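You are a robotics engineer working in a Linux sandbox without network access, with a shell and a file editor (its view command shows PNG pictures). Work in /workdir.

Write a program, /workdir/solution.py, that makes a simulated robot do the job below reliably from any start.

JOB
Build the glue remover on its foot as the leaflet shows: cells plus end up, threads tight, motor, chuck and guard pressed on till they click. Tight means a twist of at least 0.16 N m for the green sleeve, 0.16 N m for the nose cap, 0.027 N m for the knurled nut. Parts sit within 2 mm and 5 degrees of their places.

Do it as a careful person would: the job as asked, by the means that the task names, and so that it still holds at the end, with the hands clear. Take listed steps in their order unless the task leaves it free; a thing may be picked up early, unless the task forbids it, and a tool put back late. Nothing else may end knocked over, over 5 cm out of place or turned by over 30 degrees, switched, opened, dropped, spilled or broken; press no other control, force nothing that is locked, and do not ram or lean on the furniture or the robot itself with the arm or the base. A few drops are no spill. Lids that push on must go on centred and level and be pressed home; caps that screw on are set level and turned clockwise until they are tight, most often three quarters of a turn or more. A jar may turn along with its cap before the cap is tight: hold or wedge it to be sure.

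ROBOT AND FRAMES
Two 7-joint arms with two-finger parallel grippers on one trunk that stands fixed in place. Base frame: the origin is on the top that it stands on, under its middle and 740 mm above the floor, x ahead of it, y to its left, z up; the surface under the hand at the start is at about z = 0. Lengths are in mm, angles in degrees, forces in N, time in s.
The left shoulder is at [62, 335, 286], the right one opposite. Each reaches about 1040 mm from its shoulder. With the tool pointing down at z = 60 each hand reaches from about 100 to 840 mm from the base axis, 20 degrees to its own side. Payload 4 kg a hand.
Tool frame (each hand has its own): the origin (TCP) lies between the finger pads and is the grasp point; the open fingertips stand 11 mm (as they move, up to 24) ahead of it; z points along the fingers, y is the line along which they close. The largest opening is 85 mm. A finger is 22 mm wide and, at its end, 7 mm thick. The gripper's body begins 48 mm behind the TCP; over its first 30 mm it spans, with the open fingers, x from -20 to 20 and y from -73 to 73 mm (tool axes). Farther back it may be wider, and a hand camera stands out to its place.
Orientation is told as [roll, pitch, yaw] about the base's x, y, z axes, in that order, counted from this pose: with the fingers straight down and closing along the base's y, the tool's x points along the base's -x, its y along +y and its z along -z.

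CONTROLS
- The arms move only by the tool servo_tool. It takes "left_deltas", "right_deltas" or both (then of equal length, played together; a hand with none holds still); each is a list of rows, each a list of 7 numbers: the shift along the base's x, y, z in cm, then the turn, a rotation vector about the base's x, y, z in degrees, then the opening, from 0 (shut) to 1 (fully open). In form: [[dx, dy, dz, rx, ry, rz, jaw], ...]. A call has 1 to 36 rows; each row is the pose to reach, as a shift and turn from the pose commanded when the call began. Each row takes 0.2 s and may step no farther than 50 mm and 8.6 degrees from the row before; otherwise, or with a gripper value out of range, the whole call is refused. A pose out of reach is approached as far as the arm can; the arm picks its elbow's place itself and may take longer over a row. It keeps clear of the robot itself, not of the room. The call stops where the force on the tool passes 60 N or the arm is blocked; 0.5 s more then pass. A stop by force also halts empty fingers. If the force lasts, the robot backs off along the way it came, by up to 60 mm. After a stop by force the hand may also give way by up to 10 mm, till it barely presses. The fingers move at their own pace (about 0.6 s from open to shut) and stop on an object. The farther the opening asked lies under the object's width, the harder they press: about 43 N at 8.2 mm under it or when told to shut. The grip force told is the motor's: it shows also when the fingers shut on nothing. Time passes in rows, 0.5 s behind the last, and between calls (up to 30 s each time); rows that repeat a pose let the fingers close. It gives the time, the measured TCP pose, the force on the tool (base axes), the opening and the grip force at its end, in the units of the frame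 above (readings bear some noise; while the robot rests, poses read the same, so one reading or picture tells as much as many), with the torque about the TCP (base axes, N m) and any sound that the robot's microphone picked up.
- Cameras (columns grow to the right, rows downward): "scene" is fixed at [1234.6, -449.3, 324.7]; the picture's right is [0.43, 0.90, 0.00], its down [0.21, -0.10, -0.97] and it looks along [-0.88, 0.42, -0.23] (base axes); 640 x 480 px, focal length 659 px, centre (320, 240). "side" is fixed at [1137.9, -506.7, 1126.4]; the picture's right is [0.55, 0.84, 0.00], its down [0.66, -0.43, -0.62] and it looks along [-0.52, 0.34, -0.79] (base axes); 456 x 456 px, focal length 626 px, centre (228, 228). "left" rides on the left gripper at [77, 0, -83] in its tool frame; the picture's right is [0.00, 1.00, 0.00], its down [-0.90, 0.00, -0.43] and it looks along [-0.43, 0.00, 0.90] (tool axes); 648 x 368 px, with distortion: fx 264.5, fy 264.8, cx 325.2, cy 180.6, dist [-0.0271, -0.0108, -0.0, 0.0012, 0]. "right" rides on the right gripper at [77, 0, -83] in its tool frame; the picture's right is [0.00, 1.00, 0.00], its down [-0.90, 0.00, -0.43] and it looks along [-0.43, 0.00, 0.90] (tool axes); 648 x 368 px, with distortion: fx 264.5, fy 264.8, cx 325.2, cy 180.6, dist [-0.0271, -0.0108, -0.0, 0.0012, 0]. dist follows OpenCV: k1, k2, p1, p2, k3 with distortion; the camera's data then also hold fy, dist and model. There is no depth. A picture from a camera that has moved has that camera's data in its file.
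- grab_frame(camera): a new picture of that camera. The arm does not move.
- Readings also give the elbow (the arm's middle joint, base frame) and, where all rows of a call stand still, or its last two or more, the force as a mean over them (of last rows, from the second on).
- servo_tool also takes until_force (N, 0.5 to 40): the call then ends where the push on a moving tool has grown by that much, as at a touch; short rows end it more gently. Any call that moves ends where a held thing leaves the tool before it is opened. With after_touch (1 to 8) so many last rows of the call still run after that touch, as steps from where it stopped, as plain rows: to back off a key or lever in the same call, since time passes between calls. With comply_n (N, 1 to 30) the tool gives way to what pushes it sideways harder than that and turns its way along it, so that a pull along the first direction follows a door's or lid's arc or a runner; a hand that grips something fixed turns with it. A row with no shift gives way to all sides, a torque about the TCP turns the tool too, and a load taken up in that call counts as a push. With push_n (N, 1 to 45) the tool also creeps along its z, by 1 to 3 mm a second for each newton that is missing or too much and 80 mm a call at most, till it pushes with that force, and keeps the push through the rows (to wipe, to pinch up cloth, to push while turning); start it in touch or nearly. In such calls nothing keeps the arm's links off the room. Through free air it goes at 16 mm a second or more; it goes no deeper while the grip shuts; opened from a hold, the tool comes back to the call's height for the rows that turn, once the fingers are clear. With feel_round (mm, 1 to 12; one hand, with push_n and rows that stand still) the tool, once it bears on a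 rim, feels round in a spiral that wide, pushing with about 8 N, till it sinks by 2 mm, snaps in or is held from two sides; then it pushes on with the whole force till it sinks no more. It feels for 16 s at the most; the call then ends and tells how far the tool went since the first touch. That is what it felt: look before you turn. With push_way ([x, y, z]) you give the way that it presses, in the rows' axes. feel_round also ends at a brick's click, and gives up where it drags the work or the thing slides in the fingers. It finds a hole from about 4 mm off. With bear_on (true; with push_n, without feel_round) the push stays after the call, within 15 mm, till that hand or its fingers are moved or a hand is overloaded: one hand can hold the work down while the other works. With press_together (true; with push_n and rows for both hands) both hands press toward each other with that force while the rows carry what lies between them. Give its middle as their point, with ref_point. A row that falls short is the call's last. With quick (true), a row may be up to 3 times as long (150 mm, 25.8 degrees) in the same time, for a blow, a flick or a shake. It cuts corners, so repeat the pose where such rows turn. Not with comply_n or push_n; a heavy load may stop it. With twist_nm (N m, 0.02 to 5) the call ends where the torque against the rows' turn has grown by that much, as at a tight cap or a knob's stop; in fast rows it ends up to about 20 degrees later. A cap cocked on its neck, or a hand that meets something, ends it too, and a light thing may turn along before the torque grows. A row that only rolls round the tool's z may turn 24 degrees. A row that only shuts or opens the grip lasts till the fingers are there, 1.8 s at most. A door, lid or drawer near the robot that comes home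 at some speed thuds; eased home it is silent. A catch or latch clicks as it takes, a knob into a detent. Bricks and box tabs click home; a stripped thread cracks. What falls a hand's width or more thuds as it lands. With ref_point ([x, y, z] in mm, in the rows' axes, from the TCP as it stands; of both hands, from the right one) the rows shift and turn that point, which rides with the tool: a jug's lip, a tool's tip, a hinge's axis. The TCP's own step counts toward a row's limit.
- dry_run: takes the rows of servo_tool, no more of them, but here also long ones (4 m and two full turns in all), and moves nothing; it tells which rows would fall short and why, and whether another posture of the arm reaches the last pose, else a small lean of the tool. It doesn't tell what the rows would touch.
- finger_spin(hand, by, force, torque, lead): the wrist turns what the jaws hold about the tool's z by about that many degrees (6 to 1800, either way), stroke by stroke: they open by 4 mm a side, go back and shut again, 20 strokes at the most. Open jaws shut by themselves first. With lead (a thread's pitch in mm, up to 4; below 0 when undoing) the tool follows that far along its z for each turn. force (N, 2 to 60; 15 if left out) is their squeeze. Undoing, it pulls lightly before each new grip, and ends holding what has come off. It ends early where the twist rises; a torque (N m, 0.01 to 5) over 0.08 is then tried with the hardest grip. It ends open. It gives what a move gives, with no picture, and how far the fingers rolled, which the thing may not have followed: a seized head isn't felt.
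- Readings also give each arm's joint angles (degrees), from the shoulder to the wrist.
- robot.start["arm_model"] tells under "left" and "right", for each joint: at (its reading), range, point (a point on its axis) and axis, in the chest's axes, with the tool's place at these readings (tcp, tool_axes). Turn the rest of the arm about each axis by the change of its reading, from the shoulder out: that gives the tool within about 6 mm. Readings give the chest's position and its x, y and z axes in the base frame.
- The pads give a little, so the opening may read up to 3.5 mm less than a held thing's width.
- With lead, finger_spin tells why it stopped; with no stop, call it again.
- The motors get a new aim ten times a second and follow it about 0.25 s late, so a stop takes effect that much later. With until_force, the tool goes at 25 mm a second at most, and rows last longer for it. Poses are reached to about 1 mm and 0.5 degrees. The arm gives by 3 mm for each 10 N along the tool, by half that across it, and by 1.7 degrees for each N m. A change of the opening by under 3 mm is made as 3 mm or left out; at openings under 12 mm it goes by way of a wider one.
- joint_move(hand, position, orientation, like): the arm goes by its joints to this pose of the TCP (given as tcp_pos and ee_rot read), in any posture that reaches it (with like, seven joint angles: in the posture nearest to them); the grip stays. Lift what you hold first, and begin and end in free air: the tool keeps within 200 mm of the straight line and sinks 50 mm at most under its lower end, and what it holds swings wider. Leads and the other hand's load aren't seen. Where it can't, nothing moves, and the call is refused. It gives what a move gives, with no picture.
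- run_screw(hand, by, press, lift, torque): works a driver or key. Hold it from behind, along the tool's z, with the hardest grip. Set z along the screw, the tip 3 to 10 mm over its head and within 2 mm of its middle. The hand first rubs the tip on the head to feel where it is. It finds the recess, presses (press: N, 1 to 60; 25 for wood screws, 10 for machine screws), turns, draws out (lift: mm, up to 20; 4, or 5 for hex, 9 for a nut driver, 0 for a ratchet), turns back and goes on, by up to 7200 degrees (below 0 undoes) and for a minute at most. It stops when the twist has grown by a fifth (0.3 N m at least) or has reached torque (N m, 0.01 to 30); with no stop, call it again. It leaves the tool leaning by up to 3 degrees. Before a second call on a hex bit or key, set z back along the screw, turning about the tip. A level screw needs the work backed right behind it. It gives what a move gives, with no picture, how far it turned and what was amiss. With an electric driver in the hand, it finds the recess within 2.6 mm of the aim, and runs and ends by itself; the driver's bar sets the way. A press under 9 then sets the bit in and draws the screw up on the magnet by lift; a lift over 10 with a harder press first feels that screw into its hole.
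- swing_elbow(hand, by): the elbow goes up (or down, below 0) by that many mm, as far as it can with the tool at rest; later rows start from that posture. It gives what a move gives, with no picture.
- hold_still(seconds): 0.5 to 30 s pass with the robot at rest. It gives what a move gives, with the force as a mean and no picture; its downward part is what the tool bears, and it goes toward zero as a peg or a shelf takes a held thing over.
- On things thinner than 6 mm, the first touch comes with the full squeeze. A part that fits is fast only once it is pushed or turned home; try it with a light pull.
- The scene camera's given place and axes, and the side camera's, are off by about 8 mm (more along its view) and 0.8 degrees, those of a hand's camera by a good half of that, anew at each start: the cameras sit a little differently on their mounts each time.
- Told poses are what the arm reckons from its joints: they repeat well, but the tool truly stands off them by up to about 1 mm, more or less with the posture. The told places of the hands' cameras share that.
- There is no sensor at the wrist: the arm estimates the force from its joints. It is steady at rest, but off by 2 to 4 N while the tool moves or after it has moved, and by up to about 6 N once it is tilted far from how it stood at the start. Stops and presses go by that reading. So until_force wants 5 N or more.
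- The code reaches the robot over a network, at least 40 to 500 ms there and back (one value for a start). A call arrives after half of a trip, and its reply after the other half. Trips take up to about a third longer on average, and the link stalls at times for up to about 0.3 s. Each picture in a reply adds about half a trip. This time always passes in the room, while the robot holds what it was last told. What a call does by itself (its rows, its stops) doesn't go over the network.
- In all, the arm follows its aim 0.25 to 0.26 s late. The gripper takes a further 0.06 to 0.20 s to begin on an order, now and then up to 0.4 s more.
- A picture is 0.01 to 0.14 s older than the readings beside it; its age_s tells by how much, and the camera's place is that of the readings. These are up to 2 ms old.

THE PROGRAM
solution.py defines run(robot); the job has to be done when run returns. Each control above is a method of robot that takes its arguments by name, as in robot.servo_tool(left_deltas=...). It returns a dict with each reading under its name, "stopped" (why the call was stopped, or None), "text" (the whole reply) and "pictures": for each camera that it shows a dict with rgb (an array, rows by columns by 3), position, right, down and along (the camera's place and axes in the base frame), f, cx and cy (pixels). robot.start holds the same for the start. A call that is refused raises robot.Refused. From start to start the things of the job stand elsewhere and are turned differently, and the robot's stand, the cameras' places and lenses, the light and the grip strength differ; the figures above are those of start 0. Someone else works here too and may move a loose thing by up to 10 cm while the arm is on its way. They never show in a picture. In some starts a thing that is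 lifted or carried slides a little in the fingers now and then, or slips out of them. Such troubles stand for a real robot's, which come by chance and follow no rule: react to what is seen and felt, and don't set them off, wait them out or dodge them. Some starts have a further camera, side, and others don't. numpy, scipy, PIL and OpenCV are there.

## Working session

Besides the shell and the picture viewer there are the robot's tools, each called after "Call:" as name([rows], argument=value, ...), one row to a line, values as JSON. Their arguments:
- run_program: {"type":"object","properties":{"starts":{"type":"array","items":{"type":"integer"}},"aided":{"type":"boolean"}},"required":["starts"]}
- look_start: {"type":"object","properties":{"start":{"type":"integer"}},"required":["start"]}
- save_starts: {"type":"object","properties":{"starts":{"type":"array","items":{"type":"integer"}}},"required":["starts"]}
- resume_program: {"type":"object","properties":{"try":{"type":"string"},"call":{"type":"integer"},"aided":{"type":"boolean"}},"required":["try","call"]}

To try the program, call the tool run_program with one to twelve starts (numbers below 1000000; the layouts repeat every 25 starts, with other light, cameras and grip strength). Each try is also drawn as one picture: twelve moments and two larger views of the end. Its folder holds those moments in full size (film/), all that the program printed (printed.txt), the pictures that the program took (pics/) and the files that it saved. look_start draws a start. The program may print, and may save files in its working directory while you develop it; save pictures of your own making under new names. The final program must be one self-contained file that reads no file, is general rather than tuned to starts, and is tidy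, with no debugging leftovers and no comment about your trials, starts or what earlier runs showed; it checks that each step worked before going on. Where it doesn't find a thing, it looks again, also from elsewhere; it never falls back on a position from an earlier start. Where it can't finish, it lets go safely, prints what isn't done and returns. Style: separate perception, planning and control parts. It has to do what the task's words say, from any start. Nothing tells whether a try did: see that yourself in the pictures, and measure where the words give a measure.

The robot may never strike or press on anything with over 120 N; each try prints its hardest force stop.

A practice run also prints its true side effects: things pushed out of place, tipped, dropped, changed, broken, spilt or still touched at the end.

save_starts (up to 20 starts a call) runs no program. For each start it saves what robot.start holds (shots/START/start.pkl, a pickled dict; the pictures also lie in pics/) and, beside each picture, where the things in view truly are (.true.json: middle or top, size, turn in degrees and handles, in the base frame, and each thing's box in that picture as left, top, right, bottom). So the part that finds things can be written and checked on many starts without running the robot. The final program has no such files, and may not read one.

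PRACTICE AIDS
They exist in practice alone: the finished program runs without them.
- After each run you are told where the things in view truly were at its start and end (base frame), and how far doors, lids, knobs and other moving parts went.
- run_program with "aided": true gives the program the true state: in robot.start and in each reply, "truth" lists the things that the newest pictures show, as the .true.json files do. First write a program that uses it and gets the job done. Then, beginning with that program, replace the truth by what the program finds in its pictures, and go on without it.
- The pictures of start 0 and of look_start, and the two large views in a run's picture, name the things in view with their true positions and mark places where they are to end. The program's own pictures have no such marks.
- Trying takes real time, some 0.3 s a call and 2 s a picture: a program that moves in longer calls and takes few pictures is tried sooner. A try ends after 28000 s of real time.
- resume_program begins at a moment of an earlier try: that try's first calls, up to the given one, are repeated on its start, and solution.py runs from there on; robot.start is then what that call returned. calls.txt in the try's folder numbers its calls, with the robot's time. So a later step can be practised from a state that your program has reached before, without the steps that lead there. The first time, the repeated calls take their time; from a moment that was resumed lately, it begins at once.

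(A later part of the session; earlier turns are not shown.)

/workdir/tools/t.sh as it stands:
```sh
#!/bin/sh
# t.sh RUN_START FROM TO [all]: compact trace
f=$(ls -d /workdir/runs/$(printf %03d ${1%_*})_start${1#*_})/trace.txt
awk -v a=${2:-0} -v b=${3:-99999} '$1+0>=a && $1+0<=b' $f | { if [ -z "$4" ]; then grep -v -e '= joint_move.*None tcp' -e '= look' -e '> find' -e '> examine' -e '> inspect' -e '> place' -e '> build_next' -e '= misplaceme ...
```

View /workdir/v/a.png

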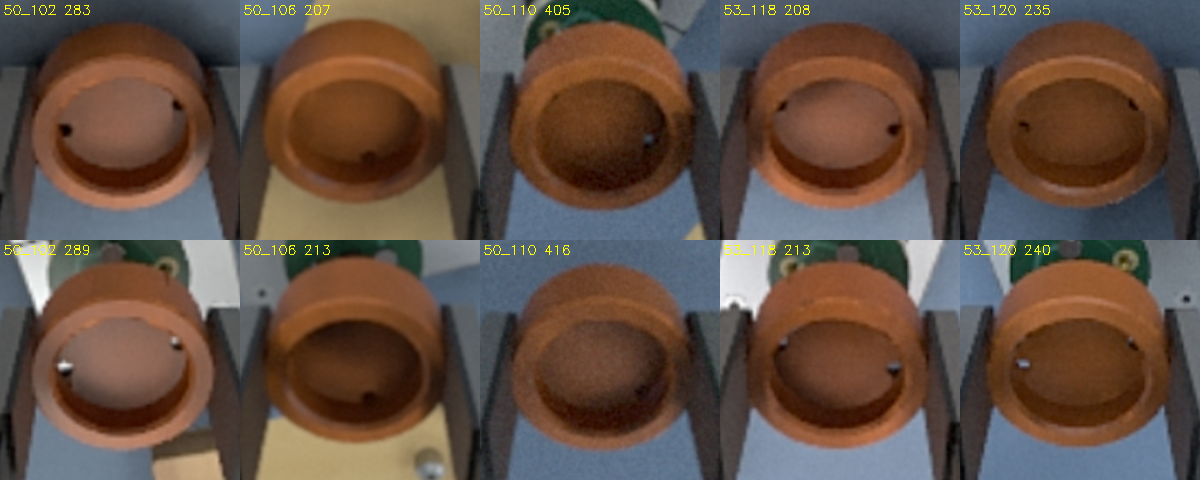

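```bash
cd /workdir && for a in "53_113 525 565" "53_114 462 495"; do tools/t.sh $a | grep -v "play(" | cut -c1-190 | head -24; done
```

```text
 526 1354 = measure(brass chuck,[2],[114.0,116.5,119.0,121.5]) -> (0.56,(499.7,-32.6,113.9)/ax[-0.023,-0.019,1.0]/y-0.4) 
 526 1354 < inspect -> True (0.8,1.0,113.6)/ax[-0.023,-0.02,1.0]/y-0.0 
 526 1354 < sits -> True 
 526 1354 ===== steel rod
 532 1366 = search(steel rod,[2],(801.5,-58.1,3.3)/ax[0.004,0.019,1.0]/y4.3,0.33) -> 0.78 (801.7,-56.5,3.3)/ax[-0.002,0.002,1.0]/y3.6 
 532 1366 = identify(steel rod,[2],(801.7,-56.5,3.3)/ax[-0.002,0.002,1.0]/y3.6) -> (0.78,(801.8,-56.6,3.3)/ax[-0.003,0.003,1.0]/y3.6,1.00) 
 532 1366 < examine -> True (809.7,-56.1,3.3)/ax[-0.003,0.003,1.0]/y3.6 [2.8s]
 532 1366 = plan_toward_seat(steel rod,[2],0.60,False) True 
 532 1366 > take(steel rod,Carry(1.33 right w3.0 open[17.0,17.0] grasp(-4.3,-2.5,57.4)/ax[0.268,0.155,-0.951]/y30.0 goal(499.2,-33.1,124.3)/up/y-0.4 above[18,67,0,29,-5,66,17] over[35,22,0,9
 537 1379 PRINT Setback: the steel rod is no longer where it was
 537 1379 > recover()
 538 1380 ===== steel rod
 538 1380 > review()
 545 1395 = search(steel rod,[2],(801.3,-56.4,3.3)/ax[-0.003,0.003,1.0]/y4.2,0.33) -> 0.76 (802.8,-54.4,3.3)/ax[0.009,-0.004,1.0]/y4.2 
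 545 1395 = identify(steel rod,[2],(802.8,-54.4,3.3)/ax[0.009,-0.004,1.0]/y4.2) -> (0.76,(802.8,-54.4,3.3)/ax[0.011,-0.005,1.0]/y4.2,1.00) 
 545 1395 < examine -> True (802.8,-54.4,3.3)/ax[0.011,-0.005,1.0]/y4.2 [1.8s]
 545 1395 = plan_toward_seat(steel rod,[2],2.10,False) True 
 545 1395 > take(steel rod,Carry(1.31 right w3.0 open[17.0,17.0] grasp(-5.0,0.0,57.4)/ax[0.309,-0.0,-0.951]/y-0.0 goal(499.2,-33.1,124.3)/up/y29.6 above[22,67,0,30,6,67,-20] over[35,22,0,98,
 553 1411 = fit_gripped(steel rod,(802.9,-55.2,3.3)/ax[0.011,-0.011,1.0]/y4.2,[1]) -> (-12.8,-0.0,57.0)/ax[0.309,0.0,-0.951]/y-0.2 
 555 1415 < take held (-12.8,-0.0,57.0)/ax[0.309,0.0,-0.951]/y-0.2 planned (-13.0,0.0,56.1)/ax[0.309,0.0,-0.951]/y-0.0 
 555 1415 > insert()
 558 1420 = fit_held(steel rod,(-12.8,-0.0,57.0)/ax[0.309,0.0,-0.951]/y-0.2) -> (-12.8,-0.0,57.0)/ax[0.309,0.0,-0.951]/y-0.2 
 559 1422 > _feel_in((499.0,-32.9,123.8)/up/y29.6)
 561 1428 < _feel_in -> True 
 462 1171 = measure(brass chuck,[2],[114.0,116.5,119.0,121.5]) -> (0.55,(500.0,-33.7,114.4)/ax[-0.019,0.023,1.0]/y0.0) 
 462 1171 < inspect -> True (0.6,0.5,114.0)/ax[-0.019,0.023,1.0]/y0.0 [1.7s]
 462 1171 < sits -> True [1.7s]
 462 1171 ===== steel rod
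 468 1184 = search(steel rod,[2],(776.9,-117.6,3.3)/ax[0.01,0.016,1.0]/y-9.6,0.33) -> 0.81 (777.7,-117.2,3.3)/ax[-0.001,-0.002,1.0]/y-9.1 
 468 1184 = identify(steel rod,[2],(777.7,-117.2,3.3)/ax[-0.001,-0.002,1.0]/y-9.1) -> (0.81,(777.7,-117.2,3.3)/ax[-0.001,-0.003,1.0]/y-9.1,1.00) 
 468 1184 < examine -> True (771.7,-116.3,3.3)/ax[-0.001,-0.003,1.0]/y-9.2 [3.1s]
 468 1184 = plan_toward_seat(steel rod,[2],0.60,False) True 
 468 1184 > take(steel rod,Carry(1.07 right w3.0 open[17.0,17.0] grasp(-4.3,-2.5,57.4)/ax[0.268,0.155,-0.951]/y30.0 goal(499.6,-33.1,124.3)/up/y0.0 above[16,56,0,55,-2,52,6] over[35,22,0,98,
 473 1199 PRINT Setback: the steel rod is no longer where it was
 473 1199 > recover()
 474 1201 ===== steel rod
 474 1201 > review()
 481 1215 = search(steel rod,[2],(776.4,-117.1,3.3)/ax[-0.002,-0.003,1.0]/y-9.3,0.33) -> 0.80 (777.9,-116.9,3.3)/ax[0.0,-0.008,1.0]/y-9.3 
 481 1215 = identify(steel rod,[2],(777.9,-116.9,3.3)/ax[0.0,-0.008,1.0]/y-9.3) -> (0.80,(777.9,-116.9,3.3)/ax[0.001,-0.01,1.0]/y-9.3,1.00) 
 481 1215 < examine -> True (777.9,-116.9,3.3)/ax[0.001,-0.01,1.0]/y-9.3 [2.8s]
 481 1215 = plan_toward_seat(steel rod,[2],2.10,False) True 
 481 1215 > take(steel rod,Carry(1.10 right w3.0 open[17.0,17.0] grasp(-4.3,-2.5,57.4)/ax[0.268,0.155,-0.951]/y30.0 goal(499.6,-33.1,124.3)/up/y0.0 above[15,56,0,53,-3,53,7] over[35,22,0,98,
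 489 1233 = fit_gripped(steel rod,(778.0,-117.1,3.3)/ax[0.001,-0.012,1.0]/y-9.3,[1]) -> (-13.5,0.0,57.1)/ax[0.305,-0.0,-0.952]/y31.1 
 491 1237 < take held (-13.5,0.0,57.1)/ax[0.305,-0.0,-0.952]/y31.1 planned (-13.0,0.0,56.1)/ax[0.309,0.0,-0.951]/y31.3 
 491 1237 > insert()
 494 1241 = fit_held(steel rod,(-13.5,0.0,57.1)/ax[0.305,-0.0,-0.952]/y31.1) -> (-13.5,0.0,57.1)/ax[0.305,-0.0,-0.952]/y31.1 
 495 1243 > _feel_in((499.5,-33.6,123.9)/up/y0.0)
```

```bash
cd /workdir && wc -l src/*.py && cat src/40_scene.py
```

```text
    11 src/00_head.py
   106 src/10_geometry.py
   189 src/20_shapes.py
   156 src/25_parts.py
   316 src/30_vision.py
   248 src/35_search.py
   258 src/40_scene.py
   207 src/50_kinematics.py
    39 src/60_planning.py
   281 src/62_grasps.py
   133 src/70_control.py
   264 src/80_looking.py
   288 src/85_handling.py
   208 src/90_job.py
  2704 total
# ======================================================================================
# Perception: what is known of the table
# ======================================================================================

class Scene:
    """Where the things are, as far as the pictures have shown. Parts are loose on the table, or built
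    on the foot; a part that is neither is in the hand or has to be searched for."""

    FAINT, LIKELY, SURE, PLAIN = 0.08, 0.2, 0.33, 0.55

    def __init__(self, views, foot, shoulders):
        self.foot = facing_mat(views, foot)
        self.leaflet = max((search_leaflet([view], self.foot) for view in views), key=lambda fit: fit[0])[1]
        self.posts = [(POST, Pose([*p[:2], 0])) for p in [*shoulders, np.zeros(3)]]
        self.block, self.loose, self.built, self.last_seen, self.ruled_out = None, {}, {}, {}, []

    def pose_of(self, part):
        return self.built.get(part) or self.loose.get(part)

    def forget(self, part):
        if self.pose_of(part) is not None:
            self.last_seen[part] = self.pose_of(part).p
        self.built.pop(part, None)
        self.loose.pop(part, None)

    def things(self, but=None):
        """All that stands on the table, as (shape, pose)."""
        return [(FOOT, self.foot), (LEAFLET, self.leaflet), (LEAFLET_STAND, self.leaflet)] \
            + [(BLOCK, self.block), (PEDESTAL, self.block)] * (self.block is not None) \
            + [(part.shape, pose) for part, pose in {**self.loose, **self.built}.items() if part is not but]

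    def near(self, point, but=None):
        """The things that might hide something at this point."""
        return [(shape, pose) for shape, pose in self.things(but)
                if shape not in (LEAFLET, LEAFLET_STAND) and norm((pose(shape.middle) - point)[:2]) < shape.reach + 70]

    def walls(self):
        """The walls, as (normal, offset): the room is where normal @ point < offset."""
        behind, left = self.foot.R[:, 1], -self.foot.R[:, 0]
        return [(behind, behind @ self.foot.p + TABLE_HIGH[1]), (left, left @ self.foot.p - TABLE_LOW[0])]

    def ground(self, points):
        """These points, moved to the top of whatever is under them."""
        points = np.array(points, float)
        points[..., 2] = MAT_TOP
        for shape, pose, top in ((FOOT, self.foot, PLATE_TOP), (BLOCK, self.block, BLOCK_TOP)):
            if pose is not None:
                points[..., 2] += top * (np.abs(pose.local(points)[..., :2]) < shape.high[:2]).all(-1)
        return points

    def underfoot(self, part, pose):
        """The free height under a part, or a slender part's upper end, if it doesn't rest on the top below it."""
        gap = pose.p[2] - part.lift(slope_of(pose)) - self.ground(pose(part.shape.middle * (1 + part.slender)))[2]
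        return gap if gap > 3 else 0.0

    # ---- loose things

    def grid_round(self, point, reach):
        middle = self.foot.local(point)[:2].clip(TABLE_LOW + 40, TABLE_HIGH - 40)
        return plan_grid(self.foot, np.maximum(middle - reach, TABLE_LOW + 5), np.minimum(middle + reach, TABLE_HIGH - 15))

    def update(self, views, grid):
        """Forget the parts that these views show to be gone, and search a grid for the missing ones.
        Gives the ratings of the searches."""
        self.follow_block(views, grid)
        ratings = {}
        for part in sorted(PARTS, key=lambda part: -part.shape.areas.sum()):
            if part in self.loose and self._gone(views, part):
                self.forget(part)
            if self.pose_of(part) is None:
                ratings[part] = self.search(part, views, grid)
        return ratings

    def _gone(self, views, part):
        shape, pose = part.shape, self.loose[part]
        others = self.near(pose.p, part)
        views = [view for view in best_views(views, shape, pose, others) if view.scale(pose.p) * part.radius > 4]
        return bool(views) and colour_score(views, shape, pose, others) < 0.15 \
            and bare_share(views, pose(shape.points), others) > 0.5

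    def follow_block(self, views, grid):
        """Fit the parts block anew, and search for it if it is unknown or has moved."""
        before, fits = self.block, [(self.SURE, None)]
        if before is not None:
            if not best_views(views, BLOCK, before):
                return
            fits.append(settle(views, BLOCK, before, [1.5, 2, 0, 0, 0, 0.7]))
            grid = self.grid_round(before.p, 230)
        if fits[-1][0] < 0.68:
            masks = [view.uncovered(self.things()[:3] + self.posts) for view in views]
            evidence = plan_evidence(views, masks, ("block", "pine"), grid + Z * BLOCK_TOP)
            for (p, yaw), slide in itertools.product(patches([(evidence, BLOCK.points)], grid, np.arange(0, 180, 4), 2),
                                                     range(-36, 37, 9)):
                guess = upright(p * [1, 1, 0] + Z * MAT_TOP, yaw) @ Pose(X * slide)
                score, pose = settle(views, BLOCK, guess, [8, 8, 0, 0, 0, 4])
                fits.append((score - 0.05, pose))
        pose = max(fits, key=lambda fit: fit[0])[1]
        if pose is not None:
            self.move_block(pose if before is None else upright(pose.p, before.yaw + wrap(pose.yaw - before.yaw, 180)))

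    def move_block(self, pose):
        before, self.block = self.block, pose
        for part, place in self.loose.items():
            if self.on_stand(part, place, before) and before.gap(pose)[0] > 4:
                self.loose[part] = pose @ before.inv() @ place

    def search(self, part, views, grid, hint=None, least=LIKELY):
        """Take the likeliest place of a loose part in these views, if there is one. Gives its rating."""
        span = min(12, part.shape.reach / 2)
        stands = [self.block @ upright((0, 0, 0), yaw) @ Pose(part.stand) for yaw in (0, 180)] \
            if part.stand and self.block else []
        score, pose = self._best(part, [fit_resting(views, part, stand, self.near(stand.p, part), 4, 1.0)
                                        for stand in stands])
        if score > (self.FAINT if part.slender else self.LIKELY):
            score += self.SURE
            if part.flat and self.block.local(pose.p)[0] > 0:
                self.block = self.block.turned(turn(Z * 180))
        else:
            guesses = [hint] * (hint is not None) + list(self._guesses(part, views, grid))
            score, pose = self._best(part, [self._fit_loose(part, views, guess, span) for guess in guesses])
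        if score > least:
            self.loose[part] = pose
        return score

    def _guesses(self, part, views, grid):
        """Poses at which the pictures suggest a part."""
        masks = [view.uncovered([thing for thing in self.things(part) if thing[1] is not self.block] + self.posts)
                 for view in views]
        for slope in [UP, SIDE][:1 + (SIDE in part.rests)]:
            rest, yaws = part.resting(slope), np.arange(0, 360, 15) if slope else [0]
            evidence = plan_evidence(views, masks, part.colours, self.ground(grid) + Z * rest(Z * part.centre)[2])
            for p, yaw in patches([(evidence, rest(part.shape.points))], grid, yaws, 1 if slope and part.flat else 3):
                yield part.resting(slope, self.ground(p), yaw)
        if part.radius < 15 and norm(grid - self.foot.p).min() < 40:
            tower = self.tower()
            for x, y in itertools.product((-38, 0, 38), (-20, 20)):
                pose = part.resting(UP, self.foot([x, y, PLATE_TOP]))
                yield seek(best_views(views, part.shape, pose, tower), part.shape, pose, 19, (0,), tower, self.foot.R, 27)

    def _fit_loose(self, part, views, guess, span):
        others = self.near(guess.p, part)
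        score, pose = fit_resting(views, part, guess, others, span)
        grounded = self._grounded(part, pose)
        if norm(grounded(part.shape.middle) - pose(part.shape.middle)) > 2:
            return fit_resting(views, part, grounded, others, span)
        return score, pose

    def _grounded(self, part, pose):
        """The nearest pose at which a part rests on the top under it."""
        return part.resting(part.rest_of(pose), self.ground(pose(part.shape.middle)), heading(pose.axis))

    def _best(self, part, fits):
        """The best of these fits that isn't ruled out or inside another thing."""
        def possible(pose):
            centre = pose(part.shape.middle)
            core = centre + (pose(part.shape.points[::7]) - centre) * 0.4
            return (norm((centre - self.foot.p)[:2]) > 23 or centre[2] > 33) \
                and not any(other is part and norm(centre - place) < 10 for other, place in self.ruled_out) \
                and not any(other.shape is part.shape and other.shape.contains(place.local(pose(part.flesh))).mean() > 0.04
                            for other, place in self.built.items()) \
                and not any((np.abs(place.local(core) - shape.middle) < 0.7 * (shape.high - shape.middle)).all(1).mean() > 0.5
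                            for shape, place in self.near(centre, part) if shape not in (FOOT, BLOCK, PEDESTAL))

        return max((fit for fit in fits if fit[0] > 0 and possible(fit[1])), key=lambda fit: fit[0], default=(0.0, None))

    def rule_out(self, part, pose):
        self.ruled_out.append((part, pose(part.shape.middle)))
        self.forget(part)

    def identify(self, part, views, rough):
        """Tell from close views how a part rests or leans near a rough pose. Gives the rating, the pose
        and its lead over the best fit that points another way."""
        middle, others = rough(part.shape.middle), self.near(rough.p, part)

        def fits_from(guess):
            score, pose = fit_leaning(views, part, guess, others)
            grounded = self._grounded(part, pose)
            close = norm(grounded(part.shape.middle) - pose(part.shape.middle)) < 4 and grounded.axis @ pose.axis > 0.95
            return [(score - 0.06, pose)] * bool(part.leans(pose) or self.underfoot(part, pose)) \
                + [fit_resting(views, part, grounded, others) for _ in range(int(close))]

        if self.on_stand(part, rough, self.block):
            fits = [fit_resting(views, part, rough, others, 4, 1.0)]
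            if part.slender and fits[0][0] > self.FAINT:
                return fits[0][0] + self.SURE, fits[0][1], 1.0
        else:
            options = [self._grounded(part, rough)] + [part.resting(rest, self.ground(middle)) for rest in (UP, DOWN)
                                                       if rest in part.rests and rest != part.rest_of(rough)]
            fits = [fit_resting(views, part, option, others, 4) for option in options] + fits_from(rough)
        if self._best(part, fits)[0] < self.PLAIN:
            for guess in seek_freely(best_views(views, part.shape, rough, others), part.shape, middle + 4 * Z,
                                     20 if self.on_tower(part, rough) else min(6 + part.shape.reach / 2, 18), others):
                fits += fits_from(guess)
        if self._best(part, fits)[0] == 0:
            return 0.0, None, 0.0
        fits += fits_from(part.reversed(self._best(part, fits)[1]))
        score, pose = self._best(part, fits)
        if part.shape is CELL:
            lead = plus_end_lead(views, pose, others)
            return score, pose if lead > 0 else part.reversed(pose), abs(lead) / 4
        if part.slender:
            ends = pose(np.outer([0, part.height], Z))
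            freedom = 2 * ends[:, 2] - self.ground(ends)[:, 2]
            return score, pose if freedom[1] >= freedom[0] else part.reversed(pose), 1.0
        rivals = [other for other, place in fits if place.axis @ pose.axis < 0.5]
        return score, pose, score - max(rivals, default=0.0)

    @staticmethod
    def on_stand(part, pose, block):
        return bool(part.stand) and block is not None and slope_of(pose) < 5 \
            and norm(np.abs(block.local(pose.p)) - np.abs(part.stand)) < 9

    def sharpen_round(self, part, views):
        """Fit the close neighbours of a part anew."""
        centre = self.loose[part](part.shape.middle)
        for other, pose in list(self.loose.items()):
            if other is not part and not other.stand \
                    and norm(pose(other.shape.middle) - centre) < part.shape.reach + other.shape.reach + 30:
                score, pose = fit_resting(views, other, pose, self.near(pose.p, other), 4)
                if score > self.SURE:
                    self.loose[other] = pose

    # ---- the foot and what is built on it

    def rebase(self, foot):
        """Take over another reckoning of the foot's place."""
        change = foot @ self.foot.inv()
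        self.foot, self.built = foot, {part: change @ pose for part, pose in self.built.items()}

    def on_tower(self, part, pose):
        return norm((pose(part.shape.middle) - self.foot.p)[:2]) < 30 and self.underfoot(part, pose) > 0

    def tower(self, but=None):
        return [(FOOT, self.foot)] + [(part.shape, pose) for part, pose in self.built.items() if part is not but]

    def tower_top(self, but=None):
        return max(self.foot.local(pose(shape.points))[:, 2].max() for shape, pose in self.tower(but))

    def seat(self, part, height):
        """The pose of a part in line with its seat, with its bottom at this height over the foot's base."""
        host = self.built.get(NAMED.get(part.host))
        if host is None:
            return self.foot @ Pose([part.offset, 0, height])
        top = host(Z * NAMED[part.host].shape.high[2])
        return upright([*top[:2], self.foot.p[2] + height], host.yaw if part.keyed else self.foot.yaw)

    def misplacement(self, view, but=None, others=()):
        """How far the tower seems to stand off its known place in this view, which is the arm's error."""
        return refine([view], Group(self.tower(but)), Pose(), [0.8, 0.8, 0.5, 0, 0, 0], others=others,
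                      reaches=(3, 2, 1.5, 1.5)).p

    def measure(self, part, views, heights):
        """Fit a part on the tower, trying these heights of its bottom. Gives its rating and pose."""
        others, fits = self.tower(part), []
        for height in heights:
            pose = refine(views, part.shape, self.seat(part, height), [0.8, 0.8, 2, 3, 3, 3 * part.keyed], others=others)
            fits.append((rating(views, part.shape, pose, others), pose))
        return max(fits, key=lambda fit: fit[0])
```

```bash
cd /workdir && cat src/62_grasps.py src/60_planning.py
```

```text
# ======================================================================================
# Planning: how to hold a part and where to take it
# ======================================================================================

# The tool's pose in the part's frame, the part's width between the pads, and a cost. by_touch tells
# that the fingertips have to rest on something before they shut, and rolls, if given, the only turns
# about the part's axis at which the hold works.
Hold = namedtuple("Hold", "pose width cost by_touch rolls", defaults=(False, None))
# One carry. above and over are the postures from which the hand goes straight down, at either end,
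# and opening gives the fingers' opening at either end.
Carry = namedtuple("Carry", "cost side grasp width by_touch opening above goal over")
# An arm that could do a move: what it has to avoid, its present posture and what choosing it costs.
Worker = namedtuple("Worker", "side obstacles posture extra")

TILTS = (0, 18, 35, 45, 56, 66, 78, 90, 105, 114, 124, 135, 145, 162, 180)
STEEPEST_LEAN = 56
SEAT = None
PAD_BOXES, FINGER_BOXES = [0, 4], [0, 1, 4, 5]


def holds_at(part, tilt, flip, slopes, underfoot, by_neck=False):
    """The best holds from the part's +x side, at one tilt to its axis, that keep the hand off the top
    that it rests on at these slopes. underfoot is the free height under the part at either end."""
    low, high, radius = part.neck if by_neck else (max(part.band[0], 0) if SEAT in slopes else 0.5, part.band[1], part.radius)
    R, width, spared = turn(Y * tilt) @ TOOL_DOWN @ turn(Z * flip), 2 * radius, (0, low) if by_neck else part.spared
    boxes, tip = hand_boxes(width, width + 12), fingertip(width)
    by_touch = underfoot[0] + part.lift(slopes[0]) + part.lift(180 - slopes[0]) < 5
    ends = np.outer([min(low, part.band[0]), high], R[2])
    across, along = (a.ravel() for a in np.meshgrid(np.arange(round(ends[:, 0].min()) - 11, ends[:, 0].max() + 11),
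                                                    np.arange(ends[:, 2].min(), ends[:, 2].max() + 20, 0.4) - tip))
    places = across[:, None] * R[:, 0] + along[:, None] * R[:, 2]
    room = np.full(len(places), 6.0)
    for slope, free in zip(slopes, (underfoot[0] + by_touch, underfoot[1])):
        normal, level, used = (Z, part.band[0], boxes[PAD_BOXES]) if slope is SEAT \
            else (turn(Y * slope)[:, 2], 1.0 - part.lift(slope) - free, boxes)
        room = np.minimum(room, places @ normal + (box_corners(used) @ R.T @ normal).min() - level)
    across, along, places, room = (a[room >= 0] for a in (across, along, places, room))

    def inside_pad(start, end, length):
        z = np.arange(start + 0.25, end, 0.5)
        sideways, depth = z * R[2, 0] - across[:, None], tip - (z * R[2, 2] - along[:, None])
        return np.minimum(11 - np.abs(sideways), np.minimum(depth, length - depth)), sideways, depth

    margin, sideways, depth = inside_pad(low, high, 26)
    firm = (margin / min(2.5, 0.7 * part.radius)).clip(0, 1)
    length = firm.sum(1) * 0.5
    share = firm / (2 * length[:, None] + 1e-6)
    costs = 2.5 * (1 - np.minimum(length / min(high - low, 14), 1)) + 0.03 * np.abs((share * sideways).sum(1)) \
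        + 0.02 * np.abs((share * depth).sum(1) - 8) + 0.03 * (6 - room)
    usable = length > (0.6 if by_touch else 0.33) * min(high - low, 12)
    if spared:
        usable &= inside_pad(*spared, 90)[0].max(1) < -0.5
    if not usable.any():
        return []
    holds, bins = [], np.digitize(across, np.linspace(across[usable].min(), across[usable].max(), 6)[1:-1])
    for k in set(bins[usable]):
        best = np.argmin(costs + 100 * ~(usable & (bins == k)))
        pose = Pose(places[best], R)
        if box_gap(np.delete(boxes, FINGER_BOXES, 0), pose.local(part.shape.points)) > 0:
            holds.append(Hold(pose, width, costs[best] + 0.8 * by_neck, by_touch))
    return holds


def end_holds(part):
    """Holds by both ends, for a lying part that has no room beside it or lies crosswise far away."""
    length, holds = part.shape.high[2], []
    for lean, flip, offset in itertools.product((0, -20, 20, -40, 40), (0, 180), (0, -4, 4, -7, 7)):
        R = turn(Z * lean) @ np.array([-Y, Z, -X]).T @ turn(Z * flip)
        lowest = (offset * R[0, 0] - 11 * abs(R[0, 0]) + part.radius - 1.0) / -R[0, 2]
        if lowest > 2.5 and length < 72:
            pose = Pose(Z * length / 2 + R @ [offset, 0, min(lowest, 9.0) - fingertip(length)], R)
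            holds.append(Hold(pose, length, 2.0 + abs(offset) / 8 + abs(lean) / 45 + max(0, 5 - lowest) / 3))
    return holds


def corner_holds(part):
    """Holds for a slender part that lies on a top. The fingertips would ride over it, but the pads'
    corners reach lower when the hand leans along it."""
    holds, width = [], 2 * part.radius
    for (lean, cost), way, flip in itertools.product(((28, 1.0), (40, 1.3), (52, 1.8), (17, 2.4)), (-1, 1), (0, 180)):
        R = turn(Y * (SIDE + way * lean)) @ TOOL_DOWN @ turn(Z * flip)
        corner = R @ [-11 * np.sign(R[0, 0]), 0, fingertip(width)]
        holds.append(Hold(Pose([-part.radius, 0, part.centre] - corner, R), width, cost, True))
    return holds


def holds_for(part, slopes, underfoot):
    """Holds that take a part from resting at one slope to resting at another, or to its seat; best first."""
    start, goal = slopes
    if part.knobs and start < 40 and underfoot[0] < 3:
        pose = Pose(Z * (part.height + fingertip(part.knobs)), TOOL_DOWN)
        return [Hold(pose, part.knobs, 1.0, True, (90, 270))] * (not goal)
    if part.slender and start == SIDE and underfoot[0] < 3:
        return corner_holds(part) * (goal == SIDE)
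    lying = abs(start - SIDE) < 10 and goal == SIDE
    holds = end_holds(part) if lying and not part.flat else []
    for tilt, flip in itertools.product(TILTS, (0, 180)):
        leans = [abs(tilt - start), tilt / 2 if goal is SEAT else abs(tilt - goal)]
        if max(leans) <= STEEPEST_LEAN and not (flip and tilt % 180 == 0):
            extra = tilt / 70 + 1.2 * (flip > 0) if goal is SEAT else sum(leans) / 90
            for by_neck in (False, True)[:1 + (part.neck is not None and lying)]:
                holds += [hold._replace(cost=hold.cost + extra)
                          for hold in holds_at(part, tilt, flip, slopes, underfoot, by_neck)]
    return sorted(holds, key=lambda hold: hold.cost)


def approaches(obstacles, poses, least_lift, load=None, elbow_room=40.0):
    """Ways to come straight down to these tool poses, as (index of the pose, raised posture, cost)."""
    chain, (p, R) = obstacles.chain, stacked(poses)
    index, q = chain.postures(poses)
    found = [(index[:0], q[:0], np.zeros(0))]
    costs = chain.awkwardness(q) if len(q) else None
    for lift in (0, least_lift / 2, least_lift, least_lift + 50, least_lift + 110):
        if not len(q):
            break
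        q, reached = chain.solve(p[index] + Z * lift, R[index], q, 4)
        gap = obstacles.arm_gap(q, with_hand=False)
        costs = costs + np.maximum(0, elbow_room - gap) / 70
        alive = reached & (chain.slack(q) > 3) & (gap > 8)
        clear = alive & (obstacles.arm_gap(q, load=load) > 12) if lift >= least_lift else alive & False
        found.append((index[clear], q[clear], costs[clear]))
        index, q, costs = (a[alive & ~clear] for a in (index, q, costs))
    return [np.concatenate([f[k] for f in found]) for k in range(3)]


def room_to_open(obstacles, tool, hold, leeway=0.6):
    """A cost for how tight a hold is at this tool pose, and the opening at which the hand fits; None if it doesn't."""
    options, width, lifts = [], hold.width, (2.5 * hold.by_touch, 8, 20, 45)
    for side_gap, cost in ((7.0, 0.0), (4.0, 0.3), (2.0, 1.0)):
        opening = min(width + 2 * side_gap, 85.0)
        gap = obstacles.hand_gap([tool.shifted(Z * lift) for lift in lifts], hand_boxes(width, opening))
        if gap > leeway:
            options.append((cost + max(0, 4 - gap) / 2.5, opening))
        if gap > 4:
            break
    return min(options, default=None)


def upper_side(pose):
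    """The turn about a part's axis that brings its x to its upper side."""
    return heading(pose.R[2]) if abs(pose.axis[2]) < 0.99 else 0.0


def plan_carry(scene, part, start, goal, slope, workers, leeway):
    """The best carry of a part to a goal pose at this slope, or to its SEAT, where it may be turned
    about the vertical. The hand takes it with some leeway to other things. None if there is no carry."""
    things, best = workers[0].obstacles, None
    slopes = (slope_of(start) if part.leans(start) else part.rest_of(start), slope)
    underfoot = [scene.underfoot(part, pose) for pose in (start, goal)]
    yaws = np.arange(0, 360, 15 if part.keyed else 180 if part.slender and slope == SIDE else 30)
    drop = scene.tower_top(part) + 25 - part.heights.lodged if slope is SEAT else 60
    for hold in holds_for(part, slopes, underfoot):
        if best is not None and best.cost < hold.cost + 1.6:
            break
        rolls = np.array(hold.rolls or upper_side(start) + (yaws if abs(start.axis[2]) > 0.85 else yaws[:1]))
        grasps = [upright((0, 0, 0), roll) @ hold.pose for roll in rolls]
        picks = [(k, room) for k, grasp in enumerate(grasps) if (room := room_to_open(things, start @ grasp, hold, leeway))]
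        if not picks:
            continue
        rest = goal @ upright((0, 0, 0), upper_side(goal))
        goals = [rest.turned(turn(Z * yaw), rest(Z * part.height / 2)) for yaw in yaws]
        places = [(k, room) for k, pose in enumerate(goals) if (room := room_to_open(things, pose @ hold.pose, hold))]
        load = np.r_[hold.pose.local(part.shape.middle), part.shape.reach]
        for side, obstacles, q_now, extra in workers if places else ():
            if best is not None and best.cost < hold.cost + extra + 1.0:
                continue
            i, above, pick_costs = approaches(obstacles, [start @ grasps[k] for k, _ in picks], 60, load)
            if not len(i):
                continue
            j, over, place_costs = approaches(obstacles, [goals[k] @ hold.pose for k, _ in places], drop, load)
            if not len(j):
                continue
            (pick, pick_room), (place, place_room) = (map(np.array, zip(*found)) for found in (picks, places))
            costs = (pick_costs + pick_room[i, 0] + travel(above, q_now) / 2)[:, None] + place_costs \
                + place_room[j, 0] + travel(above[:, None], over) + hold.cost + extra
            if part.keyed and slope is SEAT:
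                costs[(rolls[pick[i], None] - yaws[place[j]]) % 180 != 0] = np.inf
            a, b = np.unravel_index(costs.argmin(), costs.shape)
            if costs[a, b] < (best.cost if best else 50):
                roll = upright((0, 0, 0), -rolls[pick[i[a]]])
                best = Carry(costs[a, b], side, grasps[pick[i[a]]], hold.width, hold.by_touch,
                             (pick_room[i[a], 1], place_room[j[b], 1]), above[a], goals[place[j[b]]] @ roll, over[b])
    return best


def plan_stand(poses, lift, workers, elbow_room):
    """The best way down to one of these tool poses, as (side, index of the pose, raised posture), or None."""
    options = []
    for side, obstacles, q_now, extra in workers:
        index, raised, costs = approaches(obstacles, poses, lift, elbow_room=elbow_room)
        costs = costs + travel(raised, q_now) / 2 + np.abs(raised[:, 6]) / 250 + extra
        options += [(costs[k], side, index[k], raised[k]) for k in np.argsort(costs)[:1]]
    return min(options, key=lambda option: option[0])[1:] if options else None


def free_spots(scene, obstacles, count=2):
    """Roomy places on the table that an arm reaches easily, best first."""
    spots = plan_grid(scene.foot, (-450, -250), (450, 170))[::10, ::10].reshape(-1, 3) * [1, 1, 0] + Z * MAT_TOP
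    fixed = np.vstack([obstacles.points, Obstacles.MAST[:2, :3], [pose.p for _, pose in scene.posts]])
    room = cKDTree(fixed[:, :2]).query(spots[:, :2])[0]
    costs = np.maximum(0, 130 - room) / 40 + np.abs(norm((spots - obstacles.chain.shoulder)[:, :2]) - 470) / 150 \
        + norm(spots - scene.foot.p) / 500 + np.maximum(0, -100 - scene.foot.local(spots)[:, 1]) / 200 \
        + 100 * (room < 60) + 100 * (spots[:, 0] < 180)
    chosen = []
    for _ in range(count):
        if costs.min() < 50:
            chosen.append(spots[costs.argmin()])
            costs += 100 * (norm(spots - chosen[-1]) < 130)
    return chosen


def plan_to_seat(scene, part, start, workers, leeway):
    return plan_carry(scene, part, start, scene.seat(part, part.heights.lodged), SEAT, workers, leeway)


def plan_to_ledge(scene, part, workers, leeway):
    """The best carry that lays a slender part on the parts block, with one end sticking out where the
    fingers can get round it; or None."""
    options = []
    for x, side in itertools.product((-45, 10, 60), (-1, 1)):
        ledge = scene.block @ part.resting(SIDE, (x, side * (BLOCK.high[1] - 6.5), BLOCK_TOP), side * 90)
        if workers[0].obstacles.tree.query(ledge(Z * (part.height - 4)))[0] > 13 \
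                and (onward := plan_to_seat(scene, part, ledge, workers, 3.0)) \
                and (carry := plan_carry(scene, part, scene.loose[part], ledge, SIDE, workers, leeway)):
            options.append((carry.cost + onward.cost, carry))
    return min(options, key=lambda option: option[0])[1] if options else None


def plan_set_down(scene, part, workers, leeway, on_end=False):
    """The best carry of a part to a free spot, if asked on either end; or None. A flat part is turned
    as far upright as one carry can, and then stays on its rim or tips over the right way."""
    start = scene.loose[part]
    if part.slender and scene.block is not None and (carry := plan_to_ledge(scene, part, workers, leeway)):
        return carry
    if on_end:
        slopes = [UP, DOWN, SIDE]
    elif part.flat:
        slopes = [UP, 68, 80] + [SIDE] * (SIDE in part.rests) + [part.rest_of(start)]
    else:
        slopes = [SIDE] if part.slender else [UP, SIDE] if slope_of(start) < 45 else [SIDE, UP]
    for slope, fall in itertools.product(slopes, (0, 4)):
        carries = [plan_carry(scene, part, start, part.resting(slope, spot + Z * fall), slope, [worker], leeway)
                   for worker in workers for spot in free_spots(scene, worker.obstacles)]
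        if any(carries):
            return min(filter(None, carries), key=lambda carry: carry.cost)
    return None


def plan_toward_seat(scene, part, workers, leeway, patient):
    """The next carry of a part: to its seat, or first to a handier spot if that is needed or, when
    patient, clearly easier. Gives the carry and whether it ends at the seat."""
    start, direct = scene.loose[part], None
    if (part.slender or not part.leans(start)) and not scene.on_tower(part, start) and (slope_of(start) < 45 or not part.flat):
        direct = plan_to_seat(scene, part, start, workers, leeway)
    if direct and (direct.cost < 5.5 or not patient):
        return direct, True
    detour = plan_set_down(scene, part, workers, leeway)
    if direct and (detour is None or direct.cost < detour.cost + 1.5):
        return direct, True
    return detour, False


def plan_block_slide(scene, part, workers, slid):
    """A short slide of the parts block, away from a part at its side, which together with earlier slides
    leaves it near its place. Gives the slide, and the ways to grip it with their openings; or None."""
    block, things = scene.block, workers[0].obstacles

    def gaps(points, slide):
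        return norm(np.maximum(np.abs(block.shifted(slide).local(points)[:, :2]) - BLOCK.high[:2], 0))

    own, others = scene.loose[part](part.shape.points), things.points[things.points[:, 2] < BLOCK_TOP]
    own, others = own[own[:, 2] < own[:, 2].min() + 8], others[gaps(others, 0 * Z) > 0.5]
    slides = [slide for slide in 20 * turns_about(Z, np.arange(0, 360, 15))[:, :, 0] if norm(slid + slide) < 41]
    slide = max(slides, key=lambda slide: gaps(own, slide).min() + 4 * min(gaps(others, slide).min(), 4))
    if gaps(own, 0 * Z).min() > 18 or gaps(own, slide).min() < gaps(own, 0 * Z).min() + 6 or own[:, 2].min() > 8:
        return None
    hold = Hold(Pose(Z * (5 + fingertip(2 * BLOCK.high[1])), TOOL_DOWN), 2 * BLOCK.high[1] + 6, 0.0)
    tools = [block @ upright(X * x, yaw) @ hold.pose for x in range(-96, 97, 24) for yaw in (0, 180)]
    grips = [(tool, room[1]) for tool in tools if (room := room_to_open(things, tool, hold))
             and cKDTree(own).query(tool(Z * 20))[0] > 45]
    return (slide, grips) if grips else None
# ======================================================================================
# Planning: where to look from
# ======================================================================================

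def viewpoints(camera, target, distance):
    """Tool poses that point the camera at the target, and the camera's direction at each."""
    poses, directions = [], []
    for slant, azimuth in itertools.product((0, 25.5, 42, 58), range(0, 360, 30)):
        R = turn(Z * azimuth) @ turn(-Y * slant) @ np.array([Y, X, -Z]).T
        poses.append(Pose(target - R[:, 2] * distance, R) @ camera.inv())
        directions.append(R[:, 2])
    return poses, np.array(directions)


def travel(q, other):
    """A cost for the way between postures."""
    change = np.abs(q - other)
    return change.max(-1) / 400 + change.sum(-1) / 1000


def rated_postures(obstacles, q_now, poses, costs):
    """Free postures for the poses, as (cost, posture)."""
    index, q = obstacles.chain.postures(poses)
    if not len(index):
        return []
    gap = obstacles.arm_gap(q)
    cost = costs[index] + obstacles.chain.awkwardness(q) + travel(q, q_now) + np.maximum(0, 25 - gap) / 30
    return list(zip(cost[gap > 6], q[gap > 6]))


def parking_posture(chain, walls):
    """A posture high above the arm's own base."""
    options = np.array([[swivel, -12, 0, 66, 0, 108, 90] for swivel in (0, -10, 10, -20, 20)], float)
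    gaps = Obstacles(chain, walls, np.zeros((0, 4)), []).arm_gap(options)
    return options[np.minimum(gaps, 45).argmax()]


def balls_of(chain, q):
    return np.vstack([np.c_[chain.balls(q)[0], chain.radii], chain.base])
```

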